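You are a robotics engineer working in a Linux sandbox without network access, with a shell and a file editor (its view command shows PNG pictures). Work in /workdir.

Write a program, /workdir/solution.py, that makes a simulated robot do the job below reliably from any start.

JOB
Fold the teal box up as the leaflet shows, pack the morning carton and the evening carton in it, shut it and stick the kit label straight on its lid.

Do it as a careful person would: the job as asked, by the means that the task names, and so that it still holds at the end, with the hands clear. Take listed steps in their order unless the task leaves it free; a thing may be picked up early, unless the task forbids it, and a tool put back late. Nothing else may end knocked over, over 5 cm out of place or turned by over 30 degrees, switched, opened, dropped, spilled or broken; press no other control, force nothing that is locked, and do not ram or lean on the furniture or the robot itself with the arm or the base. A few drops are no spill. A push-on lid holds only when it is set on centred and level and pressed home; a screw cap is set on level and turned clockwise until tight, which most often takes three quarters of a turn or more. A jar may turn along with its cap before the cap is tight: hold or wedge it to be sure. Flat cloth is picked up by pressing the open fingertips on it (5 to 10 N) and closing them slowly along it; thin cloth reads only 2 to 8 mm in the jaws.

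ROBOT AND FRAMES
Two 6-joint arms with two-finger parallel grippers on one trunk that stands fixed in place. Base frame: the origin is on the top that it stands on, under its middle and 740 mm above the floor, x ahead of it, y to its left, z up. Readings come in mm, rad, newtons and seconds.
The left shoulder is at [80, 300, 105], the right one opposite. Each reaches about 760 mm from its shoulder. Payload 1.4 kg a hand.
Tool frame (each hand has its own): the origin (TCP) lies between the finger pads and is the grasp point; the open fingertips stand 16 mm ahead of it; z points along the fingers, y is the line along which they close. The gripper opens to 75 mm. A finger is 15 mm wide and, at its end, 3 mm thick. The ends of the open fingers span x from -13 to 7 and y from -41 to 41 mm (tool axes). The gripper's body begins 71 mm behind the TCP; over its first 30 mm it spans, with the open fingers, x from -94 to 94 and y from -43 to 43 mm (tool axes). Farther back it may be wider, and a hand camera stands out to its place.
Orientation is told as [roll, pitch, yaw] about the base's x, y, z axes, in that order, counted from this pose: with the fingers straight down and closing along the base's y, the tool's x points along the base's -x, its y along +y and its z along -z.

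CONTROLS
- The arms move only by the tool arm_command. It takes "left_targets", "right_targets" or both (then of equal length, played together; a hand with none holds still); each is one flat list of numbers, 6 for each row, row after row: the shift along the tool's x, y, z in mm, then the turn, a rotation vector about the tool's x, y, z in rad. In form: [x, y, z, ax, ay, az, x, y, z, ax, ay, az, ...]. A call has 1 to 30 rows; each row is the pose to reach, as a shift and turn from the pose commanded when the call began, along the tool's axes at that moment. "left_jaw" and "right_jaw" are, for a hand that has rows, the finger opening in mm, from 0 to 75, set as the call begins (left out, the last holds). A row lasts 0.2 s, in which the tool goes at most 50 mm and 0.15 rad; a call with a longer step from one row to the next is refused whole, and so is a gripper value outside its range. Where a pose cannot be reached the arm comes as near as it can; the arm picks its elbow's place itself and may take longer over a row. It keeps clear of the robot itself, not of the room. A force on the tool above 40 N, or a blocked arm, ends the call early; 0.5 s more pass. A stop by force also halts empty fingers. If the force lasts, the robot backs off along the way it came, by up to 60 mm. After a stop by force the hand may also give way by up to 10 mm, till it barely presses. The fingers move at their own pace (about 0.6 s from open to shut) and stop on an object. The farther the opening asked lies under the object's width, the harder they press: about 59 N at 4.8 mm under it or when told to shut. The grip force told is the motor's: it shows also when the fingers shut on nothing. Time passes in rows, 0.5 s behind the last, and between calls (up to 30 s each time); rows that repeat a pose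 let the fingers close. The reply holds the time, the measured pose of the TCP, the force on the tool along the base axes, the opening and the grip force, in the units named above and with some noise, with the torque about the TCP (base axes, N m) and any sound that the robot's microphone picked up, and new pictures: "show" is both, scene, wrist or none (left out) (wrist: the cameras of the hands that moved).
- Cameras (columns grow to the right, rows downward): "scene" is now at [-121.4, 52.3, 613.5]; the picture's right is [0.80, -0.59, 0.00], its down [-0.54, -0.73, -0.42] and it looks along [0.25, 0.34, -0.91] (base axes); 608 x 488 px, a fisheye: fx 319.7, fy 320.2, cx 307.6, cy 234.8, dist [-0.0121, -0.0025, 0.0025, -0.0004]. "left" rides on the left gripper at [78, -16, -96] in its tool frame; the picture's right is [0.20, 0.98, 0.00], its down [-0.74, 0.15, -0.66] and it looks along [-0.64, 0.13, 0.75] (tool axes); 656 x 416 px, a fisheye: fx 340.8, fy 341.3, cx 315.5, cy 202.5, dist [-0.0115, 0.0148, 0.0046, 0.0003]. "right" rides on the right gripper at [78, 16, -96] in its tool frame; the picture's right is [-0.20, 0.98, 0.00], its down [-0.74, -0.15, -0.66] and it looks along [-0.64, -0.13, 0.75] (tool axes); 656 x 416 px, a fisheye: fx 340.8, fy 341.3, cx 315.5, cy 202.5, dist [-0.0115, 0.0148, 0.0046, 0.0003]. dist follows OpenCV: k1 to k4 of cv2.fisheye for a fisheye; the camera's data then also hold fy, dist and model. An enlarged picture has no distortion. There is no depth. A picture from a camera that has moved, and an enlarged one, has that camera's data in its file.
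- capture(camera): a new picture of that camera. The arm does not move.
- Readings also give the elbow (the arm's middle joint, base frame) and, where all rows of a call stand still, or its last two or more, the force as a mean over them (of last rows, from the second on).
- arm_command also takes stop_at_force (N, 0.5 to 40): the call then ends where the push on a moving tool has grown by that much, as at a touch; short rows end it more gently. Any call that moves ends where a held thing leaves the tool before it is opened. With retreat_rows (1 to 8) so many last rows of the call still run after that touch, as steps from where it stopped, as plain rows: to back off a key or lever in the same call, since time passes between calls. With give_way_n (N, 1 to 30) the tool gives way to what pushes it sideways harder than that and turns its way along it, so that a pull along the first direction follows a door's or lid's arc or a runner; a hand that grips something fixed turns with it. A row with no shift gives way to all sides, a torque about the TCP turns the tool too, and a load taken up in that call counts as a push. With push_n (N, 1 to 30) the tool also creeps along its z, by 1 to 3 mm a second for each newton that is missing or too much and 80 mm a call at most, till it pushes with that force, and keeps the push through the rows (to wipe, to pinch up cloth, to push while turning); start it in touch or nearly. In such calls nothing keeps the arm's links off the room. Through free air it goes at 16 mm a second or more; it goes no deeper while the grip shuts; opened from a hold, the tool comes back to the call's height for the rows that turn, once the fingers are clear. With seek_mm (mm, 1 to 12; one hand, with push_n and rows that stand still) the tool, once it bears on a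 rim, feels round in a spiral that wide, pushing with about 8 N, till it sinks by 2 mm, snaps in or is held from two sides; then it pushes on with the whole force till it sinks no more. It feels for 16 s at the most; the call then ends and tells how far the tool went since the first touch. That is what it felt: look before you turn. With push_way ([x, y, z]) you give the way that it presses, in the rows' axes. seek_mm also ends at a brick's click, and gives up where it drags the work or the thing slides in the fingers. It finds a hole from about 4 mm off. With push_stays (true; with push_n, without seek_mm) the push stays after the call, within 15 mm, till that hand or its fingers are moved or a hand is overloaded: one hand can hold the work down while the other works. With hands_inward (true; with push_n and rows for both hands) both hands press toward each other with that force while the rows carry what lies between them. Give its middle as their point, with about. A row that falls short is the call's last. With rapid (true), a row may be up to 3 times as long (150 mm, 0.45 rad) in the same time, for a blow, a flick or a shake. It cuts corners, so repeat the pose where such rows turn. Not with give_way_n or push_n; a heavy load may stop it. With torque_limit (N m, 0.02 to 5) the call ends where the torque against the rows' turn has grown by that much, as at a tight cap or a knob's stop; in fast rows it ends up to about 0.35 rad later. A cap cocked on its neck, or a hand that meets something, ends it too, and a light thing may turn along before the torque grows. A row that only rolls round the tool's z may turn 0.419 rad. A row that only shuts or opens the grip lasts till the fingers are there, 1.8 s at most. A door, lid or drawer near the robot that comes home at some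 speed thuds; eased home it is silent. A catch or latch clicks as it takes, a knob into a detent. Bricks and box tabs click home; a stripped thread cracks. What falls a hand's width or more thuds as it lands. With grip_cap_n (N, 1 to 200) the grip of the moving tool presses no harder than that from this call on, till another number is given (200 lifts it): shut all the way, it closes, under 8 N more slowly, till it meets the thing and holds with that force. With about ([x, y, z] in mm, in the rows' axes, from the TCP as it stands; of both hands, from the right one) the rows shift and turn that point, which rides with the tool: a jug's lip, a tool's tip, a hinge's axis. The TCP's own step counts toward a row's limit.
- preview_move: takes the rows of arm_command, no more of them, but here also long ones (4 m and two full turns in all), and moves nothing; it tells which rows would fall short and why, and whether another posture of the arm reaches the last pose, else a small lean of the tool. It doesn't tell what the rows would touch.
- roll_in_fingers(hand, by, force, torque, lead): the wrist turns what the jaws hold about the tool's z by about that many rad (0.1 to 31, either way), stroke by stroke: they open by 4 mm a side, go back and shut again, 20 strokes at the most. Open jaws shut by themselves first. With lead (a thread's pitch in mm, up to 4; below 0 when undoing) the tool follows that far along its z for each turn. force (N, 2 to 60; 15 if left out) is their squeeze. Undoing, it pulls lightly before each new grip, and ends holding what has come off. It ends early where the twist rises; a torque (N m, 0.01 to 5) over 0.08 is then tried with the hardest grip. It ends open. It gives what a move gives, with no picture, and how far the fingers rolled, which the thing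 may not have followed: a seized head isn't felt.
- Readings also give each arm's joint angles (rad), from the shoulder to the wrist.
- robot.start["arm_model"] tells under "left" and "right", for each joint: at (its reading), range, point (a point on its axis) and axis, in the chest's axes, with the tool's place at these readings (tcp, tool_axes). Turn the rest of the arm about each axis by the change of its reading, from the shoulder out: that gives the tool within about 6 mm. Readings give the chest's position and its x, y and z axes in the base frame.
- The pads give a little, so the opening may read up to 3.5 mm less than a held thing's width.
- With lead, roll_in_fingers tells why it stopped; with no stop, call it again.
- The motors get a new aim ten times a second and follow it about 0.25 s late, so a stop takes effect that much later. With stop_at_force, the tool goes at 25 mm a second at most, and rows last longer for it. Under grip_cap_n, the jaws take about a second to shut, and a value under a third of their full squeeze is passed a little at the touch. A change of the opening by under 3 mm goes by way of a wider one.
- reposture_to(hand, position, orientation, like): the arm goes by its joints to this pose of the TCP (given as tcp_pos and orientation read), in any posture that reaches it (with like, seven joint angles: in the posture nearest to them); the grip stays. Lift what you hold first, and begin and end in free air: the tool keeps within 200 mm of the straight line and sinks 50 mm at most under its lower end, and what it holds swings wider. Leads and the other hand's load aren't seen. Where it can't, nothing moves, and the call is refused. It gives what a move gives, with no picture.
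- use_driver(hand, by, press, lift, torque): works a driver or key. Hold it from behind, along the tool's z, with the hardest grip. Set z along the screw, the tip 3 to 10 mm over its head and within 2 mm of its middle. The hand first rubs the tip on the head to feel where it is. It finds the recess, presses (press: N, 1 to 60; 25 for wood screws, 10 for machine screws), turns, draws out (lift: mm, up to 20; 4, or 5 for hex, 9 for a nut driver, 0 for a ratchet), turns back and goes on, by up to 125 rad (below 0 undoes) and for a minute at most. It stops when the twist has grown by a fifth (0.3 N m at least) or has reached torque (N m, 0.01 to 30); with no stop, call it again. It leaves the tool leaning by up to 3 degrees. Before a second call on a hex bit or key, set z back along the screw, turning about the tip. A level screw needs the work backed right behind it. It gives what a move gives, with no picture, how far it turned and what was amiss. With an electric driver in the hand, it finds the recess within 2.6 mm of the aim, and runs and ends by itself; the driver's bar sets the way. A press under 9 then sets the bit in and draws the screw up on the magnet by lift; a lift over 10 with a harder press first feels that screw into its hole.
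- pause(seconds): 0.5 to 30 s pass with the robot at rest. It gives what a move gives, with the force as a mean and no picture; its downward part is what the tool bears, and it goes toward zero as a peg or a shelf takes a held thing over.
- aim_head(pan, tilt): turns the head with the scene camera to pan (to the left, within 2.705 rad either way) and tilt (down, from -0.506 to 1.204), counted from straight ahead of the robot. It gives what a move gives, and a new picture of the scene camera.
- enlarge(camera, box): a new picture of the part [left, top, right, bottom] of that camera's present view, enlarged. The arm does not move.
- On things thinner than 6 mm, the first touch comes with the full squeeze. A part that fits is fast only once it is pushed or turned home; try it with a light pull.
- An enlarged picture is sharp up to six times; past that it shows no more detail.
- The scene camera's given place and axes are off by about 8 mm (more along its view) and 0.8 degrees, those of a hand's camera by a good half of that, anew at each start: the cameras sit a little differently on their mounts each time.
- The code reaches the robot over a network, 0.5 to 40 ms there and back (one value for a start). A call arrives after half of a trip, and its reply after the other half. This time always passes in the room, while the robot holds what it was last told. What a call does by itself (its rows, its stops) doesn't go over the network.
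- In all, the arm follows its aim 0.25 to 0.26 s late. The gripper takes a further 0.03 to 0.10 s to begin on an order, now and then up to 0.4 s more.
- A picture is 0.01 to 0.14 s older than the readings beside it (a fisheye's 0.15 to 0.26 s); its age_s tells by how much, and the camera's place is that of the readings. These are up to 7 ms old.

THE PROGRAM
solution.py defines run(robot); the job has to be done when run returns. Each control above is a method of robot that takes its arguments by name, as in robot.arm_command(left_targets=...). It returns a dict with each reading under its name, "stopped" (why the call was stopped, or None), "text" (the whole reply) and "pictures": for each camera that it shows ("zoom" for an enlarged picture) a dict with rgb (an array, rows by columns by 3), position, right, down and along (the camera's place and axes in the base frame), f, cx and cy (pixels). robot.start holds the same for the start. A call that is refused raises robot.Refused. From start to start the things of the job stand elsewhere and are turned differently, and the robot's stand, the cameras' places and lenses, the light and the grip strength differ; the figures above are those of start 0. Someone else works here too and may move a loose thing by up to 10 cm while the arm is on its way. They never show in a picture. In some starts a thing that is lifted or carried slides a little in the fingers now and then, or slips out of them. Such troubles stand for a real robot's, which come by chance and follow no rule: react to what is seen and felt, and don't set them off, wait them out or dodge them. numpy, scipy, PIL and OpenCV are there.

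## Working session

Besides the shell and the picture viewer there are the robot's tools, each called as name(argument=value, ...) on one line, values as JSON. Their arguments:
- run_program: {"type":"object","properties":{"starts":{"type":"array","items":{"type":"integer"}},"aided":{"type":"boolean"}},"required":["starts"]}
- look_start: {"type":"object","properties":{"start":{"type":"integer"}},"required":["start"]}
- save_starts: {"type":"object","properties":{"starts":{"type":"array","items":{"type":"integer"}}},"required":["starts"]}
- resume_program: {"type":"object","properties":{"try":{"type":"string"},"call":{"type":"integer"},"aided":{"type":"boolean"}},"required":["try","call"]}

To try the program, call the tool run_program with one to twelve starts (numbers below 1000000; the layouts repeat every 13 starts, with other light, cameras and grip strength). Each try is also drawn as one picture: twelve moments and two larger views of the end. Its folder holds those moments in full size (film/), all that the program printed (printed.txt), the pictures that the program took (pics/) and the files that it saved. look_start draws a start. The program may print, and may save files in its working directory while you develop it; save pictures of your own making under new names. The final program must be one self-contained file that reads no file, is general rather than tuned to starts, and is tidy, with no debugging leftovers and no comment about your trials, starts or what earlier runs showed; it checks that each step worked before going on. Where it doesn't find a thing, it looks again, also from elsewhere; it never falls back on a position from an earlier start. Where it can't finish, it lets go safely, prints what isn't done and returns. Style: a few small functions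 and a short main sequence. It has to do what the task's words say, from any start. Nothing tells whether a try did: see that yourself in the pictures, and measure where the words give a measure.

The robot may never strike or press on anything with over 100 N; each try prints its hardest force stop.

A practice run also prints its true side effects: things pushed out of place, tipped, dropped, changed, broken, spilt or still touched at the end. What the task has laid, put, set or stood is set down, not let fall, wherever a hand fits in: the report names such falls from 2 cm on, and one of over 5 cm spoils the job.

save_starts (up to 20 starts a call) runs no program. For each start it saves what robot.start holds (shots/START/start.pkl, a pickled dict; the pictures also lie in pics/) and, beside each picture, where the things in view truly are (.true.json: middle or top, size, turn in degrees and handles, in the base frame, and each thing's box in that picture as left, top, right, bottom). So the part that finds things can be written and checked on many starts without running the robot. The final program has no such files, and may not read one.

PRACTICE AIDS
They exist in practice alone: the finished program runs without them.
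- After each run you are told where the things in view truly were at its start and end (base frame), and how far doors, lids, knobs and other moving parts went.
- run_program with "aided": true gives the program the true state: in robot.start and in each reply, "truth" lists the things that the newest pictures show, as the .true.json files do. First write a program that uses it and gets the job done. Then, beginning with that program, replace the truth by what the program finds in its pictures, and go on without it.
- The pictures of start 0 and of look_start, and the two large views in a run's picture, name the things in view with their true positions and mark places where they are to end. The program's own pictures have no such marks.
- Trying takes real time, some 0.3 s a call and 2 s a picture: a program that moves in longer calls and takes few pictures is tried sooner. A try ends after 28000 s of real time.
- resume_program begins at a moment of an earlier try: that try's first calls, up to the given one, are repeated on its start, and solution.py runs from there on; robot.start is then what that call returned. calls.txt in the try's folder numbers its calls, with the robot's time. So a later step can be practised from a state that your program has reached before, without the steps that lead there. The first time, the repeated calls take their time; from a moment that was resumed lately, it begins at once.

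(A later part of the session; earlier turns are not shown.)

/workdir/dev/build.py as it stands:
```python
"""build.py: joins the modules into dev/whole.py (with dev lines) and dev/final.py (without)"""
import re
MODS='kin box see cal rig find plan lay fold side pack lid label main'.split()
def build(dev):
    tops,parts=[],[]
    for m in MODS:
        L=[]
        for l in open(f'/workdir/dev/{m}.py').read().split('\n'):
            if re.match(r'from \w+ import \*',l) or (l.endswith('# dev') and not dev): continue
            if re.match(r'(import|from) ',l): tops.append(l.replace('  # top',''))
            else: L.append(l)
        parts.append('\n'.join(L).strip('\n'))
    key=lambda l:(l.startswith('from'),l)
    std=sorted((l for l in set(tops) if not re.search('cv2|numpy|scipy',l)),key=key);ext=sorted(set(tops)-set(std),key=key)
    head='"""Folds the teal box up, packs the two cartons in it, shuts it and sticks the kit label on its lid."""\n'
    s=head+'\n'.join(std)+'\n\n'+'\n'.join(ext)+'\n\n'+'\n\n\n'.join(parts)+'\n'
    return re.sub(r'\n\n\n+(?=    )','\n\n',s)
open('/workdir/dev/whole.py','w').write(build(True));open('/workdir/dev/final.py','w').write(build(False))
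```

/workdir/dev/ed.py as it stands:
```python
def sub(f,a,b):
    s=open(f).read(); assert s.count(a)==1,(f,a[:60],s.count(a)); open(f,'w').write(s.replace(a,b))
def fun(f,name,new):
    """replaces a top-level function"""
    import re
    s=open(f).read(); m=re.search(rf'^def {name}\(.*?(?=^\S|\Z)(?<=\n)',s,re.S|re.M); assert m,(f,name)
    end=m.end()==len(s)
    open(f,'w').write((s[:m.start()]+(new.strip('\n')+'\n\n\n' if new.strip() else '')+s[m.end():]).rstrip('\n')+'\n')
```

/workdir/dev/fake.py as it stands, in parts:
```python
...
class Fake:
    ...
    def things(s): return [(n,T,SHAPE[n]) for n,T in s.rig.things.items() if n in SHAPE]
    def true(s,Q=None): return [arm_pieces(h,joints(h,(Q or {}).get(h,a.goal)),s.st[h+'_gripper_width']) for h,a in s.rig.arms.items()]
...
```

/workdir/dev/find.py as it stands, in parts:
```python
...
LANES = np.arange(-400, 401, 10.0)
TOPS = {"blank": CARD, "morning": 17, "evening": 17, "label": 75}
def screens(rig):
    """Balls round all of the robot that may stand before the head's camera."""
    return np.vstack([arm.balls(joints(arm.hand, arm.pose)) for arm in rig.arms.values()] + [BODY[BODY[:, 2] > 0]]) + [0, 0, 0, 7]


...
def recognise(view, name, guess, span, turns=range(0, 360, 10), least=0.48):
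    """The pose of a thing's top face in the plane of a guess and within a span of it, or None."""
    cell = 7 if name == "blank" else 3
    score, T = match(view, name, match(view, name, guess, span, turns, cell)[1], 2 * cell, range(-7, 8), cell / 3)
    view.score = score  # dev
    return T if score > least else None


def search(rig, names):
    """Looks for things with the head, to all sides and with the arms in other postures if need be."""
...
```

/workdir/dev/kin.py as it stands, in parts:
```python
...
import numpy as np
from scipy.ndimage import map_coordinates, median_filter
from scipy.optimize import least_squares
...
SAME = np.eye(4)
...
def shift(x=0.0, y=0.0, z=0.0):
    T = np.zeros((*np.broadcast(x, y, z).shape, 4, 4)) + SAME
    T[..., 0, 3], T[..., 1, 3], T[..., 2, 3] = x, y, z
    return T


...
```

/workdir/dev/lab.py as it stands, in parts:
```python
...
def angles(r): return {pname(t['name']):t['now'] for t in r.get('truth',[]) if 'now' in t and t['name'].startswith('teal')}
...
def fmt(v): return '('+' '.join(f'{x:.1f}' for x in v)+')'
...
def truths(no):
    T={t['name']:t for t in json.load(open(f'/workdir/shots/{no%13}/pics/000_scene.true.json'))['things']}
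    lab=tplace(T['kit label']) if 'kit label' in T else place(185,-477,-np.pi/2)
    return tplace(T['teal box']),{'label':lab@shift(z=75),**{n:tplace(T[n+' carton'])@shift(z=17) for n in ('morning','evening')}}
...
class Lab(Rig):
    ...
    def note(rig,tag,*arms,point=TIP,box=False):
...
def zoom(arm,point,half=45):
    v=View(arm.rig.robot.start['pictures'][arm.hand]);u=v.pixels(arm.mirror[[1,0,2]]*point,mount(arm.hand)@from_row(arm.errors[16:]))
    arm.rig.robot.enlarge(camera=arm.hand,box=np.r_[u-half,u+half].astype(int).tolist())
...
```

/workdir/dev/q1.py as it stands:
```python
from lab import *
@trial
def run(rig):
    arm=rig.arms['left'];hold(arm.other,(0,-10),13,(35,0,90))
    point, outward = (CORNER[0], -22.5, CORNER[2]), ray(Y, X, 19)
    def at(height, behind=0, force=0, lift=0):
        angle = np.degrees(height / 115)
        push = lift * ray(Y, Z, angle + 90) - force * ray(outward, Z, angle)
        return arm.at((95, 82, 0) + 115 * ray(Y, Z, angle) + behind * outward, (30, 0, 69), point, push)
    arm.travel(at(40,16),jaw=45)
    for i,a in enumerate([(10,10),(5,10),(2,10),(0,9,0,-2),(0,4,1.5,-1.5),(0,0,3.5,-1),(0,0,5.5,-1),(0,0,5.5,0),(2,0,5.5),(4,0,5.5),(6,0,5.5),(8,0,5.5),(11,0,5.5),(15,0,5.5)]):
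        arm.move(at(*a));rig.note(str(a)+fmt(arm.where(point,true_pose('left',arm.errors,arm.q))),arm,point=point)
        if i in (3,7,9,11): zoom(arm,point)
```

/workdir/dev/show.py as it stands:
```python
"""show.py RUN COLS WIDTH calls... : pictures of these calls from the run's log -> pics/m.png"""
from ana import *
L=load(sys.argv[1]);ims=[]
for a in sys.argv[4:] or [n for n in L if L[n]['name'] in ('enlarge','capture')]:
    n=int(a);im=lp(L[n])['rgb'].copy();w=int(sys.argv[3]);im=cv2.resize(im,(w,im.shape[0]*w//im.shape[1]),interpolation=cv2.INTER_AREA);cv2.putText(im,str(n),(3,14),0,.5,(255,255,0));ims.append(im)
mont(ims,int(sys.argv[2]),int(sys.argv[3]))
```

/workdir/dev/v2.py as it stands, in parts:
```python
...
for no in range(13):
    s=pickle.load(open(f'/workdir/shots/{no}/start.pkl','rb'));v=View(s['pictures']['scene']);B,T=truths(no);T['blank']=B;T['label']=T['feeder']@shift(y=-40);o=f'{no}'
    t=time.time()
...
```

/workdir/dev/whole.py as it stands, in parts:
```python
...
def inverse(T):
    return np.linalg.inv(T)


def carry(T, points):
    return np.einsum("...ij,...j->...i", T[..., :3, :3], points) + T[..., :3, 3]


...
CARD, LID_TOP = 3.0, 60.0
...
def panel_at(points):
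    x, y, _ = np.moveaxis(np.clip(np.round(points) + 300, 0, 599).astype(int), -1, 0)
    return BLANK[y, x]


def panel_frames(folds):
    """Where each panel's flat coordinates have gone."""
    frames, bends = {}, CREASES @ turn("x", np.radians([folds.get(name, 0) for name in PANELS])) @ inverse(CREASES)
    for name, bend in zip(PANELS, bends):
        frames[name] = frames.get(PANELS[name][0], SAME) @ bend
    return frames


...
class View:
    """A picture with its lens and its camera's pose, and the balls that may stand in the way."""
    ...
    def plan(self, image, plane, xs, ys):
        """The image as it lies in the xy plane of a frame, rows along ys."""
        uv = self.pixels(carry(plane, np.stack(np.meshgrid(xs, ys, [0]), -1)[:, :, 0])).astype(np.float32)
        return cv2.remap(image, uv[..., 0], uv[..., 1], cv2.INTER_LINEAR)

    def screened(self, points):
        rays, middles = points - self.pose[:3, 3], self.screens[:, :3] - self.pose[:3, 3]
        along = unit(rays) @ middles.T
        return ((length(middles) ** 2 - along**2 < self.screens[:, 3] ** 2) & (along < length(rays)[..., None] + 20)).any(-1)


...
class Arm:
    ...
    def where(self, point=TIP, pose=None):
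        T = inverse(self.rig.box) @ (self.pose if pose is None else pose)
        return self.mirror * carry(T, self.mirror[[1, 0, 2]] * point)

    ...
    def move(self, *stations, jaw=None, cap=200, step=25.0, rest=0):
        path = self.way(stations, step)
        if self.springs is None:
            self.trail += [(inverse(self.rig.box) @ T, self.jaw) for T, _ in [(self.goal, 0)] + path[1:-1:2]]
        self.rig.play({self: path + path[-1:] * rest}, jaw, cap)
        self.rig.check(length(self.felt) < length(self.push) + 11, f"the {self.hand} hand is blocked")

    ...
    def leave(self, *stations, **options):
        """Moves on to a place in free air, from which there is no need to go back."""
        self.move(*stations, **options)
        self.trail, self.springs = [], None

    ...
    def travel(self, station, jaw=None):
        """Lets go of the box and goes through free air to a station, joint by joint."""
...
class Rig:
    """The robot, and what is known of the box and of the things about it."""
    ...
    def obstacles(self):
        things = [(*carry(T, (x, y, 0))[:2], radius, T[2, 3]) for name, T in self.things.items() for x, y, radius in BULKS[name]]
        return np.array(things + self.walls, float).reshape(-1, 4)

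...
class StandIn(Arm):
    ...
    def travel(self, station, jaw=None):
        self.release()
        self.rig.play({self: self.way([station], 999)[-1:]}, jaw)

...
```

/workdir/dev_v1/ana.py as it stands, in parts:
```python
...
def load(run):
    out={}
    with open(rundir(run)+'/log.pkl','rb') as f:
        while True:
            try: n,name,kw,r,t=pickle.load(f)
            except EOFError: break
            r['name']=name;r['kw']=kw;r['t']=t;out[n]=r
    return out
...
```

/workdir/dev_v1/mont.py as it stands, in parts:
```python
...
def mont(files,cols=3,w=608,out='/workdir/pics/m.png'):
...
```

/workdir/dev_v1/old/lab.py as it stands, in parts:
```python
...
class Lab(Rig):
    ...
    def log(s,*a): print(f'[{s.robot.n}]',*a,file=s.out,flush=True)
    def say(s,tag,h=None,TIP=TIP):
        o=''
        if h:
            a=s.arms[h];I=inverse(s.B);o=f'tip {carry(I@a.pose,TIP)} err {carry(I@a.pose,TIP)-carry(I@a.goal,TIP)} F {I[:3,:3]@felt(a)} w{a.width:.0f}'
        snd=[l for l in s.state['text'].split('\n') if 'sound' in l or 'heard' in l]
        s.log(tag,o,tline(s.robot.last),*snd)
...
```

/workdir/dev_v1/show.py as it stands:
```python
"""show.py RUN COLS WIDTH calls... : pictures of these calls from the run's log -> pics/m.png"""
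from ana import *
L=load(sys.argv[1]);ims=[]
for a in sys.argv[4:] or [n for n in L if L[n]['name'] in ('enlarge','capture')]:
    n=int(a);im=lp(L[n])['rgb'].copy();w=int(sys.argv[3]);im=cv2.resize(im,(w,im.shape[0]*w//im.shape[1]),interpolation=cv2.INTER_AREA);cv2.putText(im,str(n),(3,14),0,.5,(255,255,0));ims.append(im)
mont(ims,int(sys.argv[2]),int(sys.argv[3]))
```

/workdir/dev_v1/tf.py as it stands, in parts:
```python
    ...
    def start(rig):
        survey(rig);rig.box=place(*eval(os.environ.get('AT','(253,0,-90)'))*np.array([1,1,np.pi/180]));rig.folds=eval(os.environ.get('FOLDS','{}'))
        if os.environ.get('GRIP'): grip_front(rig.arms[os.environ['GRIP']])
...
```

resume_program(try="060_start4", call=87, aided=true)

```text
start 4: the program ran to its end; ended at 130 s after 7 calls; force stops 0; side effects: tk box is still touched; picture: runs/062_start4/film.png
truly, at the start (base frame, mm): teal box middle [133.0, -89.0, 2.0], turned -75.0 degrees; morning carton middle [34.0, 162.0, 9.0], turned -162.0 degrees; teal box inside top [137.0, -88.0, 3.0], turned -75.0 degrees; evening carton middle [225.0, 220.0, 9.0], turned -73.0 degrees; kit label middle [243.0, -424.0, 75.0], turned -94.0 degrees; label feeder middle [283.0, -427.0, 38.0], turned -94.0 degrees; teal box right lid wing middle [314.0, -143.0, 2.0], turned to 0.0 degrees (shut 90.0, open 0.0); teal box right back ear middle [238.0, -173.0, 2.0], turned to 0.0 degrees (shut 90.0, open 0.0); teal box right inner wall middle [180.0, -266.0, 2.0], turned to -0.0 degrees (shut 90.0, open 0.0); teal box right wall top middle [172.0, -235.0, 2.0], turned to -0.0 degrees (shut 90.0, open 0.0); teal box right outer wall middle [163.0, -203.0, 2.0], turned to -0.0 degrees (shut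 90.0, open 0.0); teal box tuck flap middle [362.0, -29.0, 2.0], turned to -0.0 degrees (shut 90.0, open 0.0); teal box lid middle [288.0, -48.0, 2.0], turned to -0.0 degrees (shut 90.0, open 0.0); teal box left lid wing middle [264.0, 47.0, 2.0], turned to 0.0 degrees (shut 90.0, open 0.0); box leaflet middle [503.0, -2.0, 133.0], turned -87.0 degrees; teal box back wall middle [212.0, -68.0, 2.0], turned to -0.0 degrees (shut 90.0, open 0.0)
truly, at the end (base frame, mm): teal box middle [193.0, -66.0, 2.0], turned -79.0 degrees; morning carton middle [34.0, 162.0, 9.0], turned -162.0 degrees; teal box inside top [197.0, -65.0, 3.0], turned -79.0 degrees; evening carton middle [225.0, 220.0, 9.0], turned -73.0 degrees; kit label middle [243.0, -424.0, 75.0], turned -94.0 degrees; teal box left lid wing middle [332.0, 60.0, 2.0], turned to 0.0 degrees (shut 90.0, open 0.0); teal box front wall middle [113.0, -81.0, 2.0], turned to 0.1 degrees (shut 90.0, open 0.0); teal box back wall middle [272.0, -51.0, 2.0], turned to 0.0 degrees (shut 90.0, open 0.0); teal box lid middle [350.0, -37.0, 2.0], turned to 0.0 degrees (shut 90.0, open 0.0); teal box left back ear middle [251.0, 54.0, 2.0], turned to 0.0 degrees (shut 90.0, open 0.0); teal box tuck flap middle [425.0, -23.0, 2.0], turned to -0.0 degrees (shut 90.0, open 0.0); teal box right outer wall middle [214.0, -182.0, 2.0], turned to 0.0 degrees (shut 90.0, open 0.0); teal box right front ear middle [134.0, -187.0, 2.0], turned to 0.0 degrees (shut 90.0, open 0.0); teal box left outer wall middle [171.0, 50.0, 2.0], turned to 0.0 degrees (shut 90.0, open 0.0); teal box left front ear middle [95.0, 25.0, 2.0], turned to 0.1 degrees (shut 90.0, open 0.0); teal box right back ear middle [291.0, -157.0, 2.0], turned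 to 0.0 degrees (shut 90.0, open 0.0)
truly, parts that move: teal box right lid wing turns from 90 (shut) to 0 (open) degrees: 0 at the start, 0 to 0 on the way, 0 at the end; teal box right back ear turns from 90 (shut) to 0 (open) degrees: 0 at the start, 0 to 0 on the way, 0 at the end; teal box right inner wall turns from 90 (shut) to 0 (open) degrees: -0 at the start, -0 to -0 on the way, 0 at the end; teal box right wall top turns from 90 (shut) to 0 (open) degrees: -0 at the start, -0 to -0 on the way, 0 at the end; teal box right outer wall turns from 90 (shut) to 0 (open) degrees: -0 at the start, -0 to -0 on the way, 0 at the end; teal box tuck flap turns from 90 (shut) to 0 (open) degrees: -0 at the start, -0 to -0 on the way, -0 at the end; teal box lid turns from 90 (shut) to 0 (open) degrees: -0 at the start, -0 to -0 on the way, 0 at the end; teal box left lid wing turns from 90 (shut) to 0 (open) degrees: 0 at the start, 0 to 0 on the way, 0 at the end
```

```bash
cd /workdir; cut -c1-170 runs/062_start4/out.txt; cd dev; python3 show.py 62 4 360
```

```text
[91] (10, 10)(99.7 205.0 9.0) l:(99.9 205.0 8.9) e(1.7 -1.1 -1.1) F(-0.2 0.2 0.4) w44.9  box[193,-66,2]-79/0 
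[92] (5, 10)(100.2 205.3 3.3) l:(100.4 205.2 3.2) e(2.1 -1.1 -1.8) F(-0.3 0.2 0.1) w44.9  box[193,-66,2]-79/0 
[93] (2, 10)(100.4 205.5 2.7) l:(100.6 205.4 2.8) e(2.3 -1.0 0.8) F(-0.9 0.3 -1.0) w44.9  box[193,-66,2]-79/0 
[94] (0, 9, 0, -2)(100.5 205.4 2.4) l:(100.1 205.4 3.1) e(2.2 -0.1 3.1) F(-1.2 0.2 -4.0) w44.5  box[193,-66,2]-79/0 
Traceback (most recent call last):
  File "/workdir/dev/lab.py", line 80, in run
    try: f(rig)
         ~^^^^^
  File "/workdir/dev/q1.py", line 13, in run
    if i in (3,7,9,11): zoom(arm,point)
                        ~~~~^^^^^^^^^^^
  File "/workdir/dev/lab.py", line 75, in zoom
    v=View(arm.rig.robot.start['pictures'][arm.hand]);u=v.pixels(arm.mirror[[1,0,2]]*point,mount(arm.hand)@from_row(arm.errors[16:]))
           ~~~~~~~~~~~~~~~~~~~~~~~~~~~~~~~^^^^^^^^^^
KeyError: 'left'Traceback (most recent call last):
    fh = fp.fileno()
         ^^^^^^^^^
AttributeError: '_idat' object has no attribute 'fileno'

During handling of the above exception, another exception occurred:

Traceback (most recent call last):
  File "/workdir/dev/show.py", line 6, in <module>
    mont(ims,int(sys.argv[2]),int(sys.argv[3]))
    ~~~~^^^^^^^^^^^^^^^^^^^^^^^^^^^^^^^^^^^^^^^
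  File "/workdir/dev/mont.py", line 15, in mont
    W.save(out)
    ~~~~~~^^^^^
ValueError: cannot write empty image
```

View /workdir/pics/m.png

```bash
cd /workdir/dev; sed -i "s/v=View(arm.rig.robot.start\['pictures'\]\[arm.hand\])/v=View(pickle.load(open(f'\/workdir\/shots\/{NO()%13}\/start.pkl','rb'))['pictures'][arm.hand])/" lab.py; grep -n "v=View" lab.py | cut -c1-120
```

```text
75:    v=View(pickle.load(open(f'/workdir/shots/{NO()%13}/start.pkl','rb'))['pictures'][arm.hand]);u=v.pixels(arm.mirror
```

resume_program(try="060_start4", call=87, aided=true)

```text
start 4: the program ran to its end; ended at 137 s after 21 calls; force stops 0; side effects: tk box is still touched; tk box left dust is still touched; picture: runs/063_start4/film.png
truly, at the start (base frame, mm): teal box middle [133.0, -89.0, 2.0], turned -75.0 degrees; morning carton middle [34.0, 162.0, 9.0], turned -162.0 degrees; teal box inside top [137.0, -88.0, 3.0], turned -75.0 degrees; evening carton middle [225.0, 220.0, 9.0], turned -73.0 degrees; kit label middle [243.0, -424.0, 75.0], turned -94.0 degrees; label feeder middle [283.0, -427.0, 38.0], turned -94.0 degrees; teal box right lid wing middle [314.0, -143.0, 2.0], turned to 0.0 degrees (shut 90.0, open 0.0); teal box right back ear middle [238.0, -173.0, 2.0], turned to 0.0 degrees (shut 90.0, open 0.0); teal box right inner wall middle [180.0, -266.0, 2.0], turned to -0.0 degrees (shut 90.0, open 0.0); teal box right wall top middle [172.0, -235.0, 2.0], turned to -0.0 degrees (shut 90.0, open 0.0); teal box right outer wall middle [163.0, -203.0, 2.0], turned to -0.0 degrees (shut 90.0, open 0.0); teal box tuck flap middle [362.0, -29.0, 2.0], turned to -0.0 degrees (shut 90.0, open 0.0); teal box lid middle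 [288.0, -48.0, 2.0], turned to -0.0 degrees (shut 90.0, open 0.0); teal box left lid wing middle [264.0, 47.0, 2.0], turned to 0.0 degrees (shut 90.0, open 0.0); box leaflet middle [503.0, -2.0, 133.0], turned -87.0 degrees; teal box back wall middle [212.0, -68.0, 2.0], turned to -0.0 degrees (shut 90.0, open 0.0)
truly, at the end (base frame, mm): teal box middle [192.0, -66.0, 2.0], turned -79.0 degrees; morning carton middle [34.0, 162.0, 9.0], turned -162.0 degrees; teal box inside top [196.0, -65.0, 3.0], turned -79.0 degrees; evening carton middle [225.0, 220.0, 9.0], turned -73.0 degrees; kit label middle [243.0, -424.0, 75.0], turned -94.0 degrees; teal box left lid wing middle [332.0, 60.0, 6.0], turned to 6.7 degrees (shut 90.0, open 0.0); teal box front wall middle [113.0, -81.0, 2.0], turned to 0.1 degrees (shut 90.0, open 0.0); teal box back wall middle [272.0, -51.0, 2.0], turned to 1.2 degrees (shut 90.0, open 0.0); teal box lid middle [350.0, -37.0, 4.0], turned to 0.0 degrees (shut 90.0, open 0.0); teal box left back ear middle [251.0, 54.0, 2.0], turned to 0.0 degrees (shut 90.0, open 0.0); teal box tuck flap middle [424.0, -22.0, 4.0], turned to -3.5 degrees (shut 90.0, open 0.0); teal box right outer wall middle [214.0, -182.0, 2.0], turned to 0.0 degrees (shut 90.0, open 0.0); teal box right front ear middle [134.0, -187.0, 2.0], turned to 0.0 degrees (shut 90.0, open 0.0); teal box left outer wall middle [171.0, 50.0, 2.0], turned to 0.0 degrees (shut 90.0, open 0.0); teal box left front ear middle [94.0, 25.0, 2.0], turned to 0.1 degrees (shut 90.0, open 0.0); teal box right back ear middle [291.0, -157.0, 2.0], turned to 0.0 degrees (shut 90.0, open 0.0)
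truly, parts that move: teal box right lid wing turns from 90 (shut) to 0 (open) degrees: 0 at the start, 0 to 0 on the way, 0 at the end; teal box right back ear turns from 90 (shut) to 0 (open) degrees: 0 at the start, 0 to 0 on the way, 0 at the end; teal box right inner wall turns from 90 (shut) to 0 (open) degrees: -0 at the start, -0 to -0 on the way, 0 at the end; teal box right wall top turns from 90 (shut) to 0 (open) degrees: -0 at the start, -0 to -0 on the way, 0 at the end; teal box right outer wall turns from 90 (shut) to 0 (open) degrees: -0 at the start, -0 to -0 on the way, 0 at the end; teal box tuck flap turns from 90 (shut) to 0 (open) degrees: -0 at the start, -3.5 to -0 on the way, -3.5 at the end; teal box lid turns from 90 (shut) to 0 (open) degrees: -0 at the start, -0 to -0 on the way, 0 at the end; teal box left lid wing turns from 90 (shut) to 0 (open) degrees: 0 at the start, 0 to 6.7 on the way, 6.7 at the end
```

```bash
cd /workdir; cut -c1-150 runs/063_start4/out.txt; cd dev; python3 show.py 63 4 360
```

```text
[91] (10, 10)(99.7 204.7 8.6) l:(99.9 204.7 8.5) e(1.6 -1.4 -1.5) F(0.1 -0.0 0.3) w44.9  box[193,-66,2]-79/0 
[92] (5, 10)(99.5 205.3 3.4) l:(99.6 205.2 3.3) e(1.3 -1.1 -1.7) F(-0.0 0.1 0.4) w44.9  box[193,-66,2]-79/0 
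[93] (2, 10)(99.3 205.1 2.9) l:(99.4 205.0 2.9) e(1.2 -1.4 0.9) F(-0.4 0.3 -0.3) w44.9  box[193,-66,2]-79/0 
[94] (0, 9, 0, -2)(99.6 205.2 2.5) l:(99.2 205.2 3.2) e(1.3 -0.3 3.2) F(-1.2 0.4 -3.4) w44.8  box[193,-66,2]-79/0 
[96] (0, 4, 1.5, -1.5)(99.1 203.9 2.8) l:(99.1 205.1 3.5) e(2.8 4.3 3.5) F(-2.2 -1.6 -4.5) w45.0  box[193,-66,2]-79/0 
[97] (0, 0, 3.5, -1)(96.4 195.6 2.6) l:(96.7 197.8 3.3) e(1.7 0.8 3.3) F(-2.2 -3.0 -3.5) w45.1  box[193,-66,2]-79/0 
[98] (0, 0, 5.5, -1)(96.3 194.7 2.8) l:(97.1 198.2 3.5) e(2.1 1.2 3.5) F(-2.6 -4.8 -3.1) w45.2  box[193,-66,2]-79/0 
[99] (0, 0, 5.5, 0)(96.2 194.7 2.8) l:(97.2 198.2 3.3) e(2.2 1.2 3.3) F(-2.6 -4.8 -2.0) w45.1  box[193,-66,2]-79/0 
[101] (2, 0, 5.5)(96.3 194.6 3.3) l:(97.3 198.2 3.7) e(2.3 1.2 1.7) F(-2.2 -4.9 -1.1) w45.1  box[193,-66,2]-79/0 
[102] (4, 0, 5.5)(96.6 194.8 4.4) l:(97.6 198.4 4.7) e(2.6 1.5 0.7) F(-2.2 -5.0 -1.0) w45.1  box[193,-66,2]-79/0 
[104] (6, 0, 5.5)(96.6 194.6 4.5) l:(97.6 198.2 4.7) e(2.6 1.3 -1.3) F(-1.8 -5.1 -0.5) w45.2  box[193,-66,2]-79/0 
[105] (8, 0, 5.5)(96.8 194.4 4.7) l:(97.8 197.9 4.7) e(2.8 1.2 -3.3) F(-1.6 -5.2 -0.1) w45.2  box[193,-66,2]-79/0 lW2
[107] (11, 0, 5.5)(96.5 194.3 6.6) l:(97.4 197.8 6.6) e(2.4 1.4 -4.3) F(-1.4 -5.2 0.4) w45.2  box[192,-66,2]-79/0 lW4 tuck-2
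[108] (15, 0, 5.5)(97.1 193.9 8.8) l:(98.1 197.4 8.7) e(3.1 1.4 -6.3) F(-1.4 -5.1 0.6) w45.2  box[192,-66,2]-79/0 lW7 tuck-4
```

View /workdir/pics/m.png

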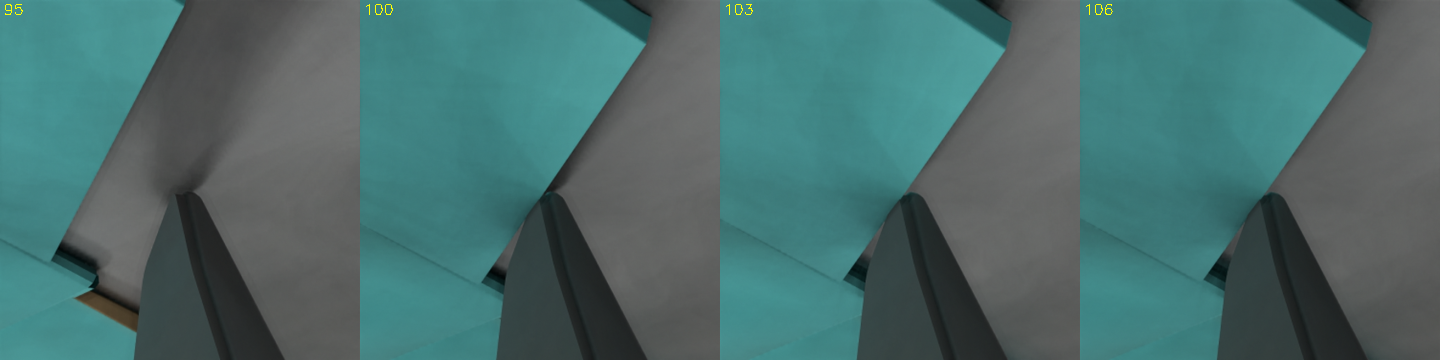

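```bash
cd /workdir/dev; python3 - <<'E'
s=open('q1.py').read()
s=s[:s.index('    arm.travel(at(40')]+'''    def say(tag):
        A=angles(rig.state);F={'back':A['back'],'lid':A['lid'],'right wing':A['left wing']}
        p=inverse(panel_frames(F)['right wing'])
        rig.note(f"{tag} on{fmt(carry(p,arm.where(point)))} B{A['back']:.1f} L{A['lid']:.1f}",arm,point=point)
    for groups in ([[1,2,3,4,5],[7,10],[13,16],[19,25],[31],[37],[43],[49],[55]],[[3,6,10,15],[22,30],[40,50]]):
        arm.travel(at(40,16),jaw=45)
        arm.move(*[at(height, 10) for height in (20, 10, 5, 2)], at(0, 9, 0, -2), at(0, 4, 1.5, -1.5), at(0, 0, 3.5, -1),
             at(0, 0, 5.5, -1), at(0, 0, 5.5, -0.5), at(0, 0, 5.5));say('bite')
        for g in groups:
            arm.move(*[at(h,0,5.5,min(1.2,h/20)) for h in g]);say(g[-1])
            if arm.where(point)[1]<172: break
            if g[-1] in (16,31,43): zoom(arm,point,30)
        arm.leave(at(g[-1]*.6,5),at(60,20))
'''
open('q1.py','w').write(s)
E
```

```text
(no output)
```

resume_program(try="060_start4", call=87, aided=true)

```text
start 4: the program ran to its end; ended at 143 s after 15 calls; force stops 0; side effects: tk box is still touched; picture: runs/064_start4/film.png
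truly, at the start (base frame, mm): teal box middle [133.0, -89.0, 2.0], turned -75.0 degrees; morning carton middle [34.0, 162.0, 9.0], turned -162.0 degrees; teal box inside top [137.0, -88.0, 3.0], turned -75.0 degrees; evening carton middle [225.0, 220.0, 9.0], turned -73.0 degrees; kit label middle [243.0, -424.0, 75.0], turned -94.0 degrees; label feeder middle [283.0, -427.0, 38.0], turned -94.0 degrees; teal box right lid wing middle [314.0, -143.0, 2.0], turned to 0.0 degrees (shut 90.0, open 0.0); teal box right back ear middle [238.0, -173.0, 2.0], turned to 0.0 degrees (shut 90.0, open 0.0); teal box right inner wall middle [180.0, -266.0, 2.0], turned to -0.0 degrees (shut 90.0, open 0.0); teal box right wall top middle [172.0, -235.0, 2.0], turned to -0.0 degrees (shut 90.0, open 0.0); teal box right outer wall middle [163.0, -203.0, 2.0], turned to -0.0 degrees (shut 90.0, open 0.0); teal box tuck flap middle [362.0, -29.0, 2.0], turned to -0.0 degrees (shut 90.0, open 0.0); teal box lid middle [288.0, -48.0, 2.0], turned to -0.0 degrees (shut 90.0, open 0.0); teal box left lid wing middle [264.0, 47.0, 2.0], turned to 0.0 degrees (shut 90.0, open 0.0); box leaflet middle [503.0, -2.0, 133.0], turned -87.0 degrees; teal box back wall middle [212.0, -68.0, 2.0], turned to -0.0 degrees (shut 90.0, open 0.0)
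truly, at the end (base frame, mm): teal box middle [192.0, -66.0, 2.0], turned -79.0 degrees; morning carton middle [34.0, 162.0, 9.0], turned -162.0 degrees; teal box inside top [196.0, -65.0, 3.0], turned -79.0 degrees; evening carton middle [225.0, 220.0, 9.0], turned -73.0 degrees; kit label middle [243.0, -424.0, 75.0], turned -94.0 degrees; teal box front wall middle [113.0, -81.0, 2.0], turned to 0.1 degrees (shut 90.0, open 0.0); teal box left lid wing middle [332.0, 60.0, 2.0], turned to -0.1 degrees (shut 90.0, open 0.0); teal box back wall middle [272.0, -51.0, 2.0], turned to 0.2 degrees (shut 90.0, open 0.0); teal box right outer wall middle [214.0, -182.0, 2.0], turned to 0.0 degrees (shut 90.0, open 0.0); teal box lid middle [350.0, -36.0, 2.0], turned to 0.0 degrees (shut 90.0, open 0.0); teal box left back ear middle [251.0, 54.0, 2.0], turned to 0.0 degrees (shut 90.0, open 0.0); teal box right front ear middle [134.0, -187.0, 2.0], turned to 0.0 degrees (shut 90.0, open 0.0); teal box left outer wall middle [171.0, 50.0, 2.0], turned to 0.0 degrees (shut 90.0, open 0.0); teal box tuck flap middle [424.0, -22.0, 2.0], turned to -0.6 degrees (shut 90.0, open 0.0); teal box left front ear middle [94.0, 25.0, 2.0], turned to 0.1 degrees (shut 90.0, open 0.0); teal box right back ear middle [291.0, -157.0, 2.0], turned to 0.0 degrees (shut 90.0, open 0.0)
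truly, parts that move: teal box right lid wing turns from 90 (shut) to 0 (open) degrees: 0 at the start, 0 to 0 on the way, 0 at the end; teal box right back ear turns from 90 (shut) to 0 (open) degrees: 0 at the start, 0 to 0 on the way, 0 at the end; teal box right inner wall turns from 90 (shut) to 0 (open) degrees: -0 at the start, -0 to -0 on the way, 0 at the end; teal box right wall top turns from 90 (shut) to 0 (open) degrees: -0 at the start, -0 to -0 on the way, 0 at the end; teal box right outer wall turns from 90 (shut) to 0 (open) degrees: -0 at the start, -0 to -0 on the way, 0 at the end; teal box tuck flap turns from 90 (shut) to 0 (open) degrees: -0 at the start, -4.1 to -0 on the way, -0.6 at the end; teal box lid turns from 90 (shut) to 0 (open) degrees: -0 at the start, -0 to -0 on the way, 0 at the end; teal box left lid wing turns from 90 (shut) to 0 (open) degrees: 0 at the start, -0.1 to 7.6 on the way, -0.1 at the end
```

```bash
cd /workdir; cut -c1-170 runs/064_start4/out.txt
```

```text
[91] bite on(96.3 198.1 3.1) B0.0 L-0.0 l:(96.3 198.1 3.1) e(1.3 1.1 3.1) F(-2.6 -4.8 -2.3) w45.4  box[193,-66,2]-79/0 
[92] 5 on(96.9 198.2 2.9) B0.4 L-0.0 l:(96.9 198.2 4.3) e(1.9 1.3 -0.7) F(-2.1 -5.0 -1.2) w45.5  box[193,-66,2]-79/0 
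[93] 10 on(96.8 198.0 3.2) B0.7 L-0.0 l:(96.7 198.0 6.2) e(1.7 1.4 -3.8) F(-1.6 -5.1 -0.1) w45.5  box[193,-66,2]-79/0 lW4 tuck-2
[94] 16 on(97.5 197.8 3.0) B1.3 L-0.0 l:(97.1 197.6 9.1) e(2.1 1.7 -6.8) F(-1.4 -5.3 0.3) w45.5  box[192,-66,2]-79/0 lW8 tuck-4
[96] 25 on(96.2 165.1 17.7) B0.2 L-0.0 l:(96.3 165.1 18.0) e(1.3 -29.2 -6.8) F(0.1 -1.0 2.3) w44.4  box[192,-66,2]-79/0 
[99] bite on(96.5 198.4 2.8) B0.2 L-0.0 l:(96.5 198.4 3.3) e(1.5 1.4 3.3) F(-2.7 -4.8 -2.7) w45.2  box[192,-66,2]-79/0 
[100] 15 on(97.5 197.9 2.8) B1.3 L-0.0 l:(97.1 197.8 8.8) e(2.1 1.8 -6.1) F(-1.2 -5.1 2.2) w45.3  box[192,-66,2]-79/0 lW8 tuck-4
[101] 30 on(95.9 162.4 21.6) B0.2 L0.0 l:(96.0 162.3 21.9) e(1.0 -30.8 -7.7) F(0.8 -0.5 4.6) w44.7  box[192,-66,2]-79/0 
```

```bash
cd /workdir/dev; python3 show.py 60_4 2 640 86 39 72 21; python3 - <<'E'
import json
for n in (4,6,11,3):
    for t in json.load(open(f'/workdir/shots/{n}/pics/000_scene.true.json'))['things']:
        if 'leaflet' in t['name']: print(n,t)
E
```

```text
4 {'name': 'box leaflet', 'centre': [503.0, -2.0, 133.0], 'size': [420.0, 193.0, 265.0], 'yaw': -87.0, 'tilt': 0, 'foot_top_z': [0.0, 265.0], 'box': [134, 11, 349, 169]}
6 {'name': 'box leaflet', 'centre': [506.0, -97.0, 133.0], 'size': [420.0, 193.0, 265.0], 'yaw': -88.0, 'tilt': 0, 'foot_top_z': [0.0, 265.0], 'box': [192, 150, 374, 293]}
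11 {'name': 'box leaflet', 'centre': [454.0, -314.0, 133.0], 'size': [420.0, 193.0, 265.0], 'yaw': -103.0, 'tilt': 0, 'foot_top_z': [0.0, 265.0], 'box': [280, 8, 475, 144]}Traceback (most recent call last):
  File "/workdir/dev/show.py", line 5, in <module>
    n=int(a);im=lp(L[n])['rgb'].copy();w=int(sys.argv[3]);im=cv2.resize(im,(w,im.shape[0]*w//im.shape[1]),interpolation=cv2.INTER_AREA);cv2.putText(im,str(n),(3,14),0,.5,(255,255,0));ims.append(im)
                ~~^^^^^^
  File "/workdir/dev/ana.py", line 37, in lp
    c=cam or list(r['pictures'])[0]; p=dict(r['pictures'][c]); p['rgb']=cv2.imdecode(p['png'],1); return p
             ~~~~~~~~~~~~~~~~~~~^^^
IndexError: list index out of range
```

View /workdir/pics/m.png

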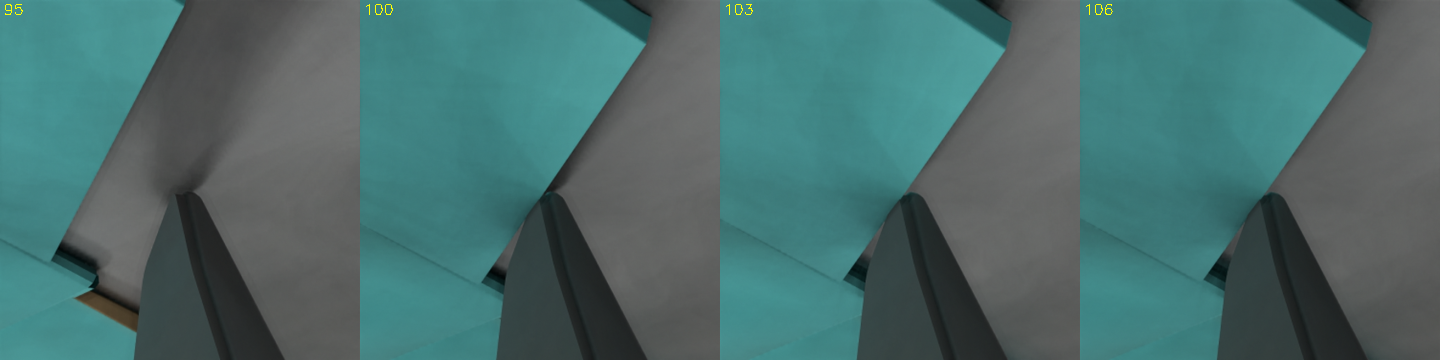

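```bash
cd /workdir/dev; python3 show.py 60_4 2 620 86 80 $(grep capture ../runs/060_start4/calls.txt | awk '{print $1}' | sed -n '1p;22p')
```

```text
(no output)
```

View /workdir/pics/m.png

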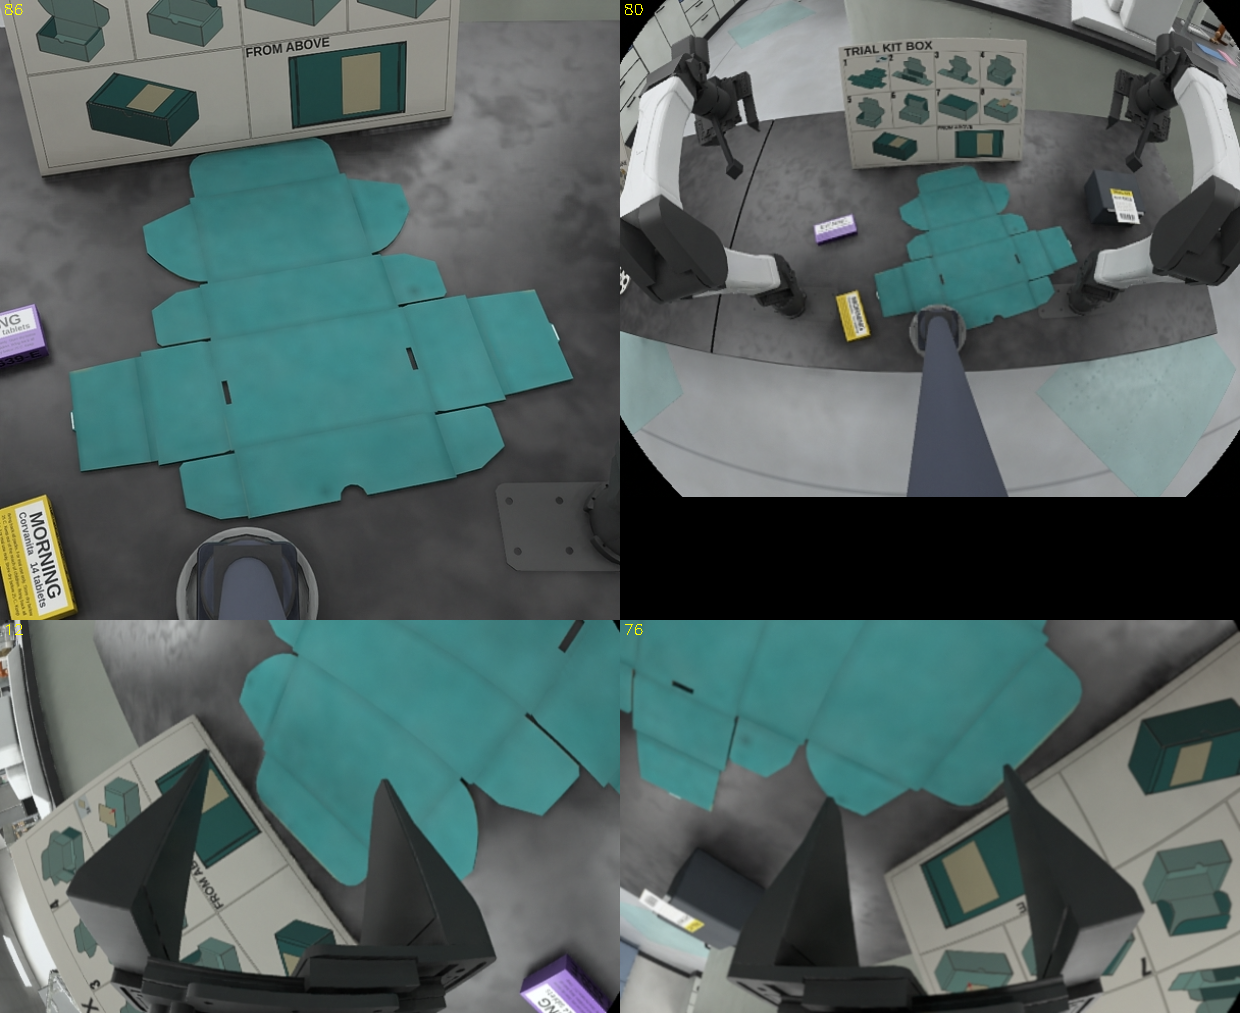

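```bash
cd /workdir/dev; ls ../shots | sort -n | tr '\n' ' '
cat > v3.py <<'E'
from lab import *
from mont import mont
import sys
class R: pass
ims=[]
for no in map(int,sys.argv[1].split(',')):
    R.start=pickle.load(open(f'/workdir/shots/{no}/start.pkl','rb'));rig=Rig(R)
    v=rig.scene=View(R.start['pictures']['scene'],SAME,screens(rig));rig.box,rig.things=truths(no)
    T=recognise(v,'blank',rig.box@shift(z=3),45,range(-4,5,2),0);rig.box=shift(z=-3)@T
    find_borders(rig)
    xs=np.arange(150,620,2.);ys=np.arange(-400,401,2.)
    im=v.plan(v.rgb,SAME,xs,ys)
    for x,y in zip(rig.borders,LANES): cv2.circle(im,(int((x-150)/2),int((y+400)/2)),1,(255,0,0),-1)
    for x,y,r,h in rig.walls: cv2.circle(im,(int((x-150)/2),int((y+400)/2)),int(r/2),(255,255,0),1)
    im=np.ascontiguousarray(im.transpose(1,0,2)[::-1,::-1]);cv2.putText(im,str(no),(3,14),0,.5,(255,255,0));ims.append(im)
mont(ims,4,360)
E
python3 - <<'E'
from ed import *
fun('find.py','survey','''
def find_borders(rig):
    """Finds, lane by lane, how far the dark table lies free ahead: up to its edge or to the foot of the standing leaflet."""
    xs, view = np.arange(200, 620, 4.0), rig.scene
    points = np.stack(np.meshgrid(xs, LANES, [0]), -1)[:, :, 0]
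    view.screens = np.vstack([view.screens, [(x, y, height * 0.7, radius + 25) for x, y, radius, height in rig.obstacles()]])
    grey = view.plan(view.red, SAME, xs, LANES)
    hidden = view.screened(points) | (grey == 0) | (panel_at(carry(inverse(rig.box), points)) < 255)
    rise = np.log(grey[:, 4:] + 1) - np.log(grey[:, :-4] + 1)
    steps = median_filter(rise * ~maximum_filter(hidden, (3, 9))[:, 2:-2], (3, 1)) > 0.2
    border = np.where(steps.any(1), steps.argmax(1) + 3, len(xs) - 1)
    seen = (hidden & (xs > 290) & (xs < xs[border, None])).sum(1) < 3
    seen[border.argmin()] |= not seen.any()
    rig.borders = np.interp(LANES, LANES[seen], median_filter(xs[border[seen]], 7, mode="nearest"))
    # Where the table is deep, what cuts the view of it short is something that stands on it.
    if np.percentile(rig.borders, 80) > 450:
        rig.walls = [(x + 50, y, 50, 220) for x, y in zip(rig.borders[::3], LANES[::3]) if x < 480]
    rig.note(f"borders {rig.borders[::4].astype(int)} walls {len(rig.walls)}")  # dev


def survey(rig):
    """Finds the flat blank, the cartons, the label and the free part of the table."""
    rig.things, rig.walls = search(rig, TOPS), []
    rig.box = shift(z=-CARD) @ rig.things.pop("blank")
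    find_borders(rig)
''')
sub('kin.py','map_coordinates, median_filter','map_coordinates, maximum_filter, median_filter')
E
python3 build.py
```

```text
0 1 2 3 4 5 6 7 8 9 10 11 12 
```

save_starts(starts=[17,19,24,30,32,37,43,45,50])

```text
shots/17: start.pkl, pics/000_scene.true.json, pics/000_right.true.json, pics/000_left.true.json
shots/19: start.pkl, pics/000_scene.true.json, pics/000_right.true.json, pics/000_left.true.json
shots/24: start.pkl, pics/000_scene.true.json, pics/000_right.true.json, pics/000_left.true.json
shots/30: start.pkl, pics/000_scene.true.json, pics/000_right.true.json, pics/000_left.true.json
shots/32: start.pkl, pics/000_scene.true.json, pics/000_right.true.json, pics/000_left.true.json
shots/37: start.pkl, pics/000_scene.true.json, pics/000_right.true.json, pics/000_left.true.json
shots/43: start.pkl, pics/000_scene.true.json, pics/000_right.true.json, pics/000_left.true.json
shots/45: start.pkl, pics/000_scene.true.json, pics/000_right.true.json, pics/000_left.true.json
shots/50: start.pkl, pics/000_scene.true.json, pics/000_right.true.json, pics/000_left.true.json
```

```bash
cd /workdir/dev; python3 v3.py 4,17,30,43,6,19,32,45,11,24,37,50,0,2,3,10; python3 - <<'E'
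import json
for n in (17,30,43,19,32,24,37):
    print(n,[(t['name'][:7],t['centre'][:2],t['yaw']) for t in json.load(open(f'/workdir/shots/{n}/pics/000_scene.true.json'))['things'] if t['name'] in('box leaflet','teal box','evening carton')])
E
```

```text
17 [('teal bo', [133.0, -89.0], -75.0), ('evening', [225.0, 220.0], -73.0), ('box lea', [503.0, -2.0], -87.0)]
30 [('teal bo', [133.0, -89.0], -75.0), ('evening', [225.0, 220.0], -73.0), ('box lea', [503.0, -2.0], -87.0)]
43 [('teal bo', [133.0, -89.0], -75.0), ('evening', [225.0, 220.0], -73.0), ('box lea', [503.0, -2.0], -87.0)]
19 [('teal bo', [149.0, -120.0], -121.0), ('evening', [127.0, 210.0], 85.0), ('box lea', [506.0, -97.0], -88.0)]
32 [('teal bo', [149.0, -120.0], -121.0), ('evening', [127.0, 210.0], 85.0), ('box lea', [506.0, -97.0], -88.0)]
24 [('teal bo', [128.0, -96.0], -88.0), ('evening', [277.0, 137.0], 154.0), ('box lea', [454.0, -314.0], -103.0)]
37 [('teal bo', [128.0, -96.0], -88.0), ('evening', [277.0, 137.0], 154.0), ('box lea', [454.0, -314.0], -103.0)]
```

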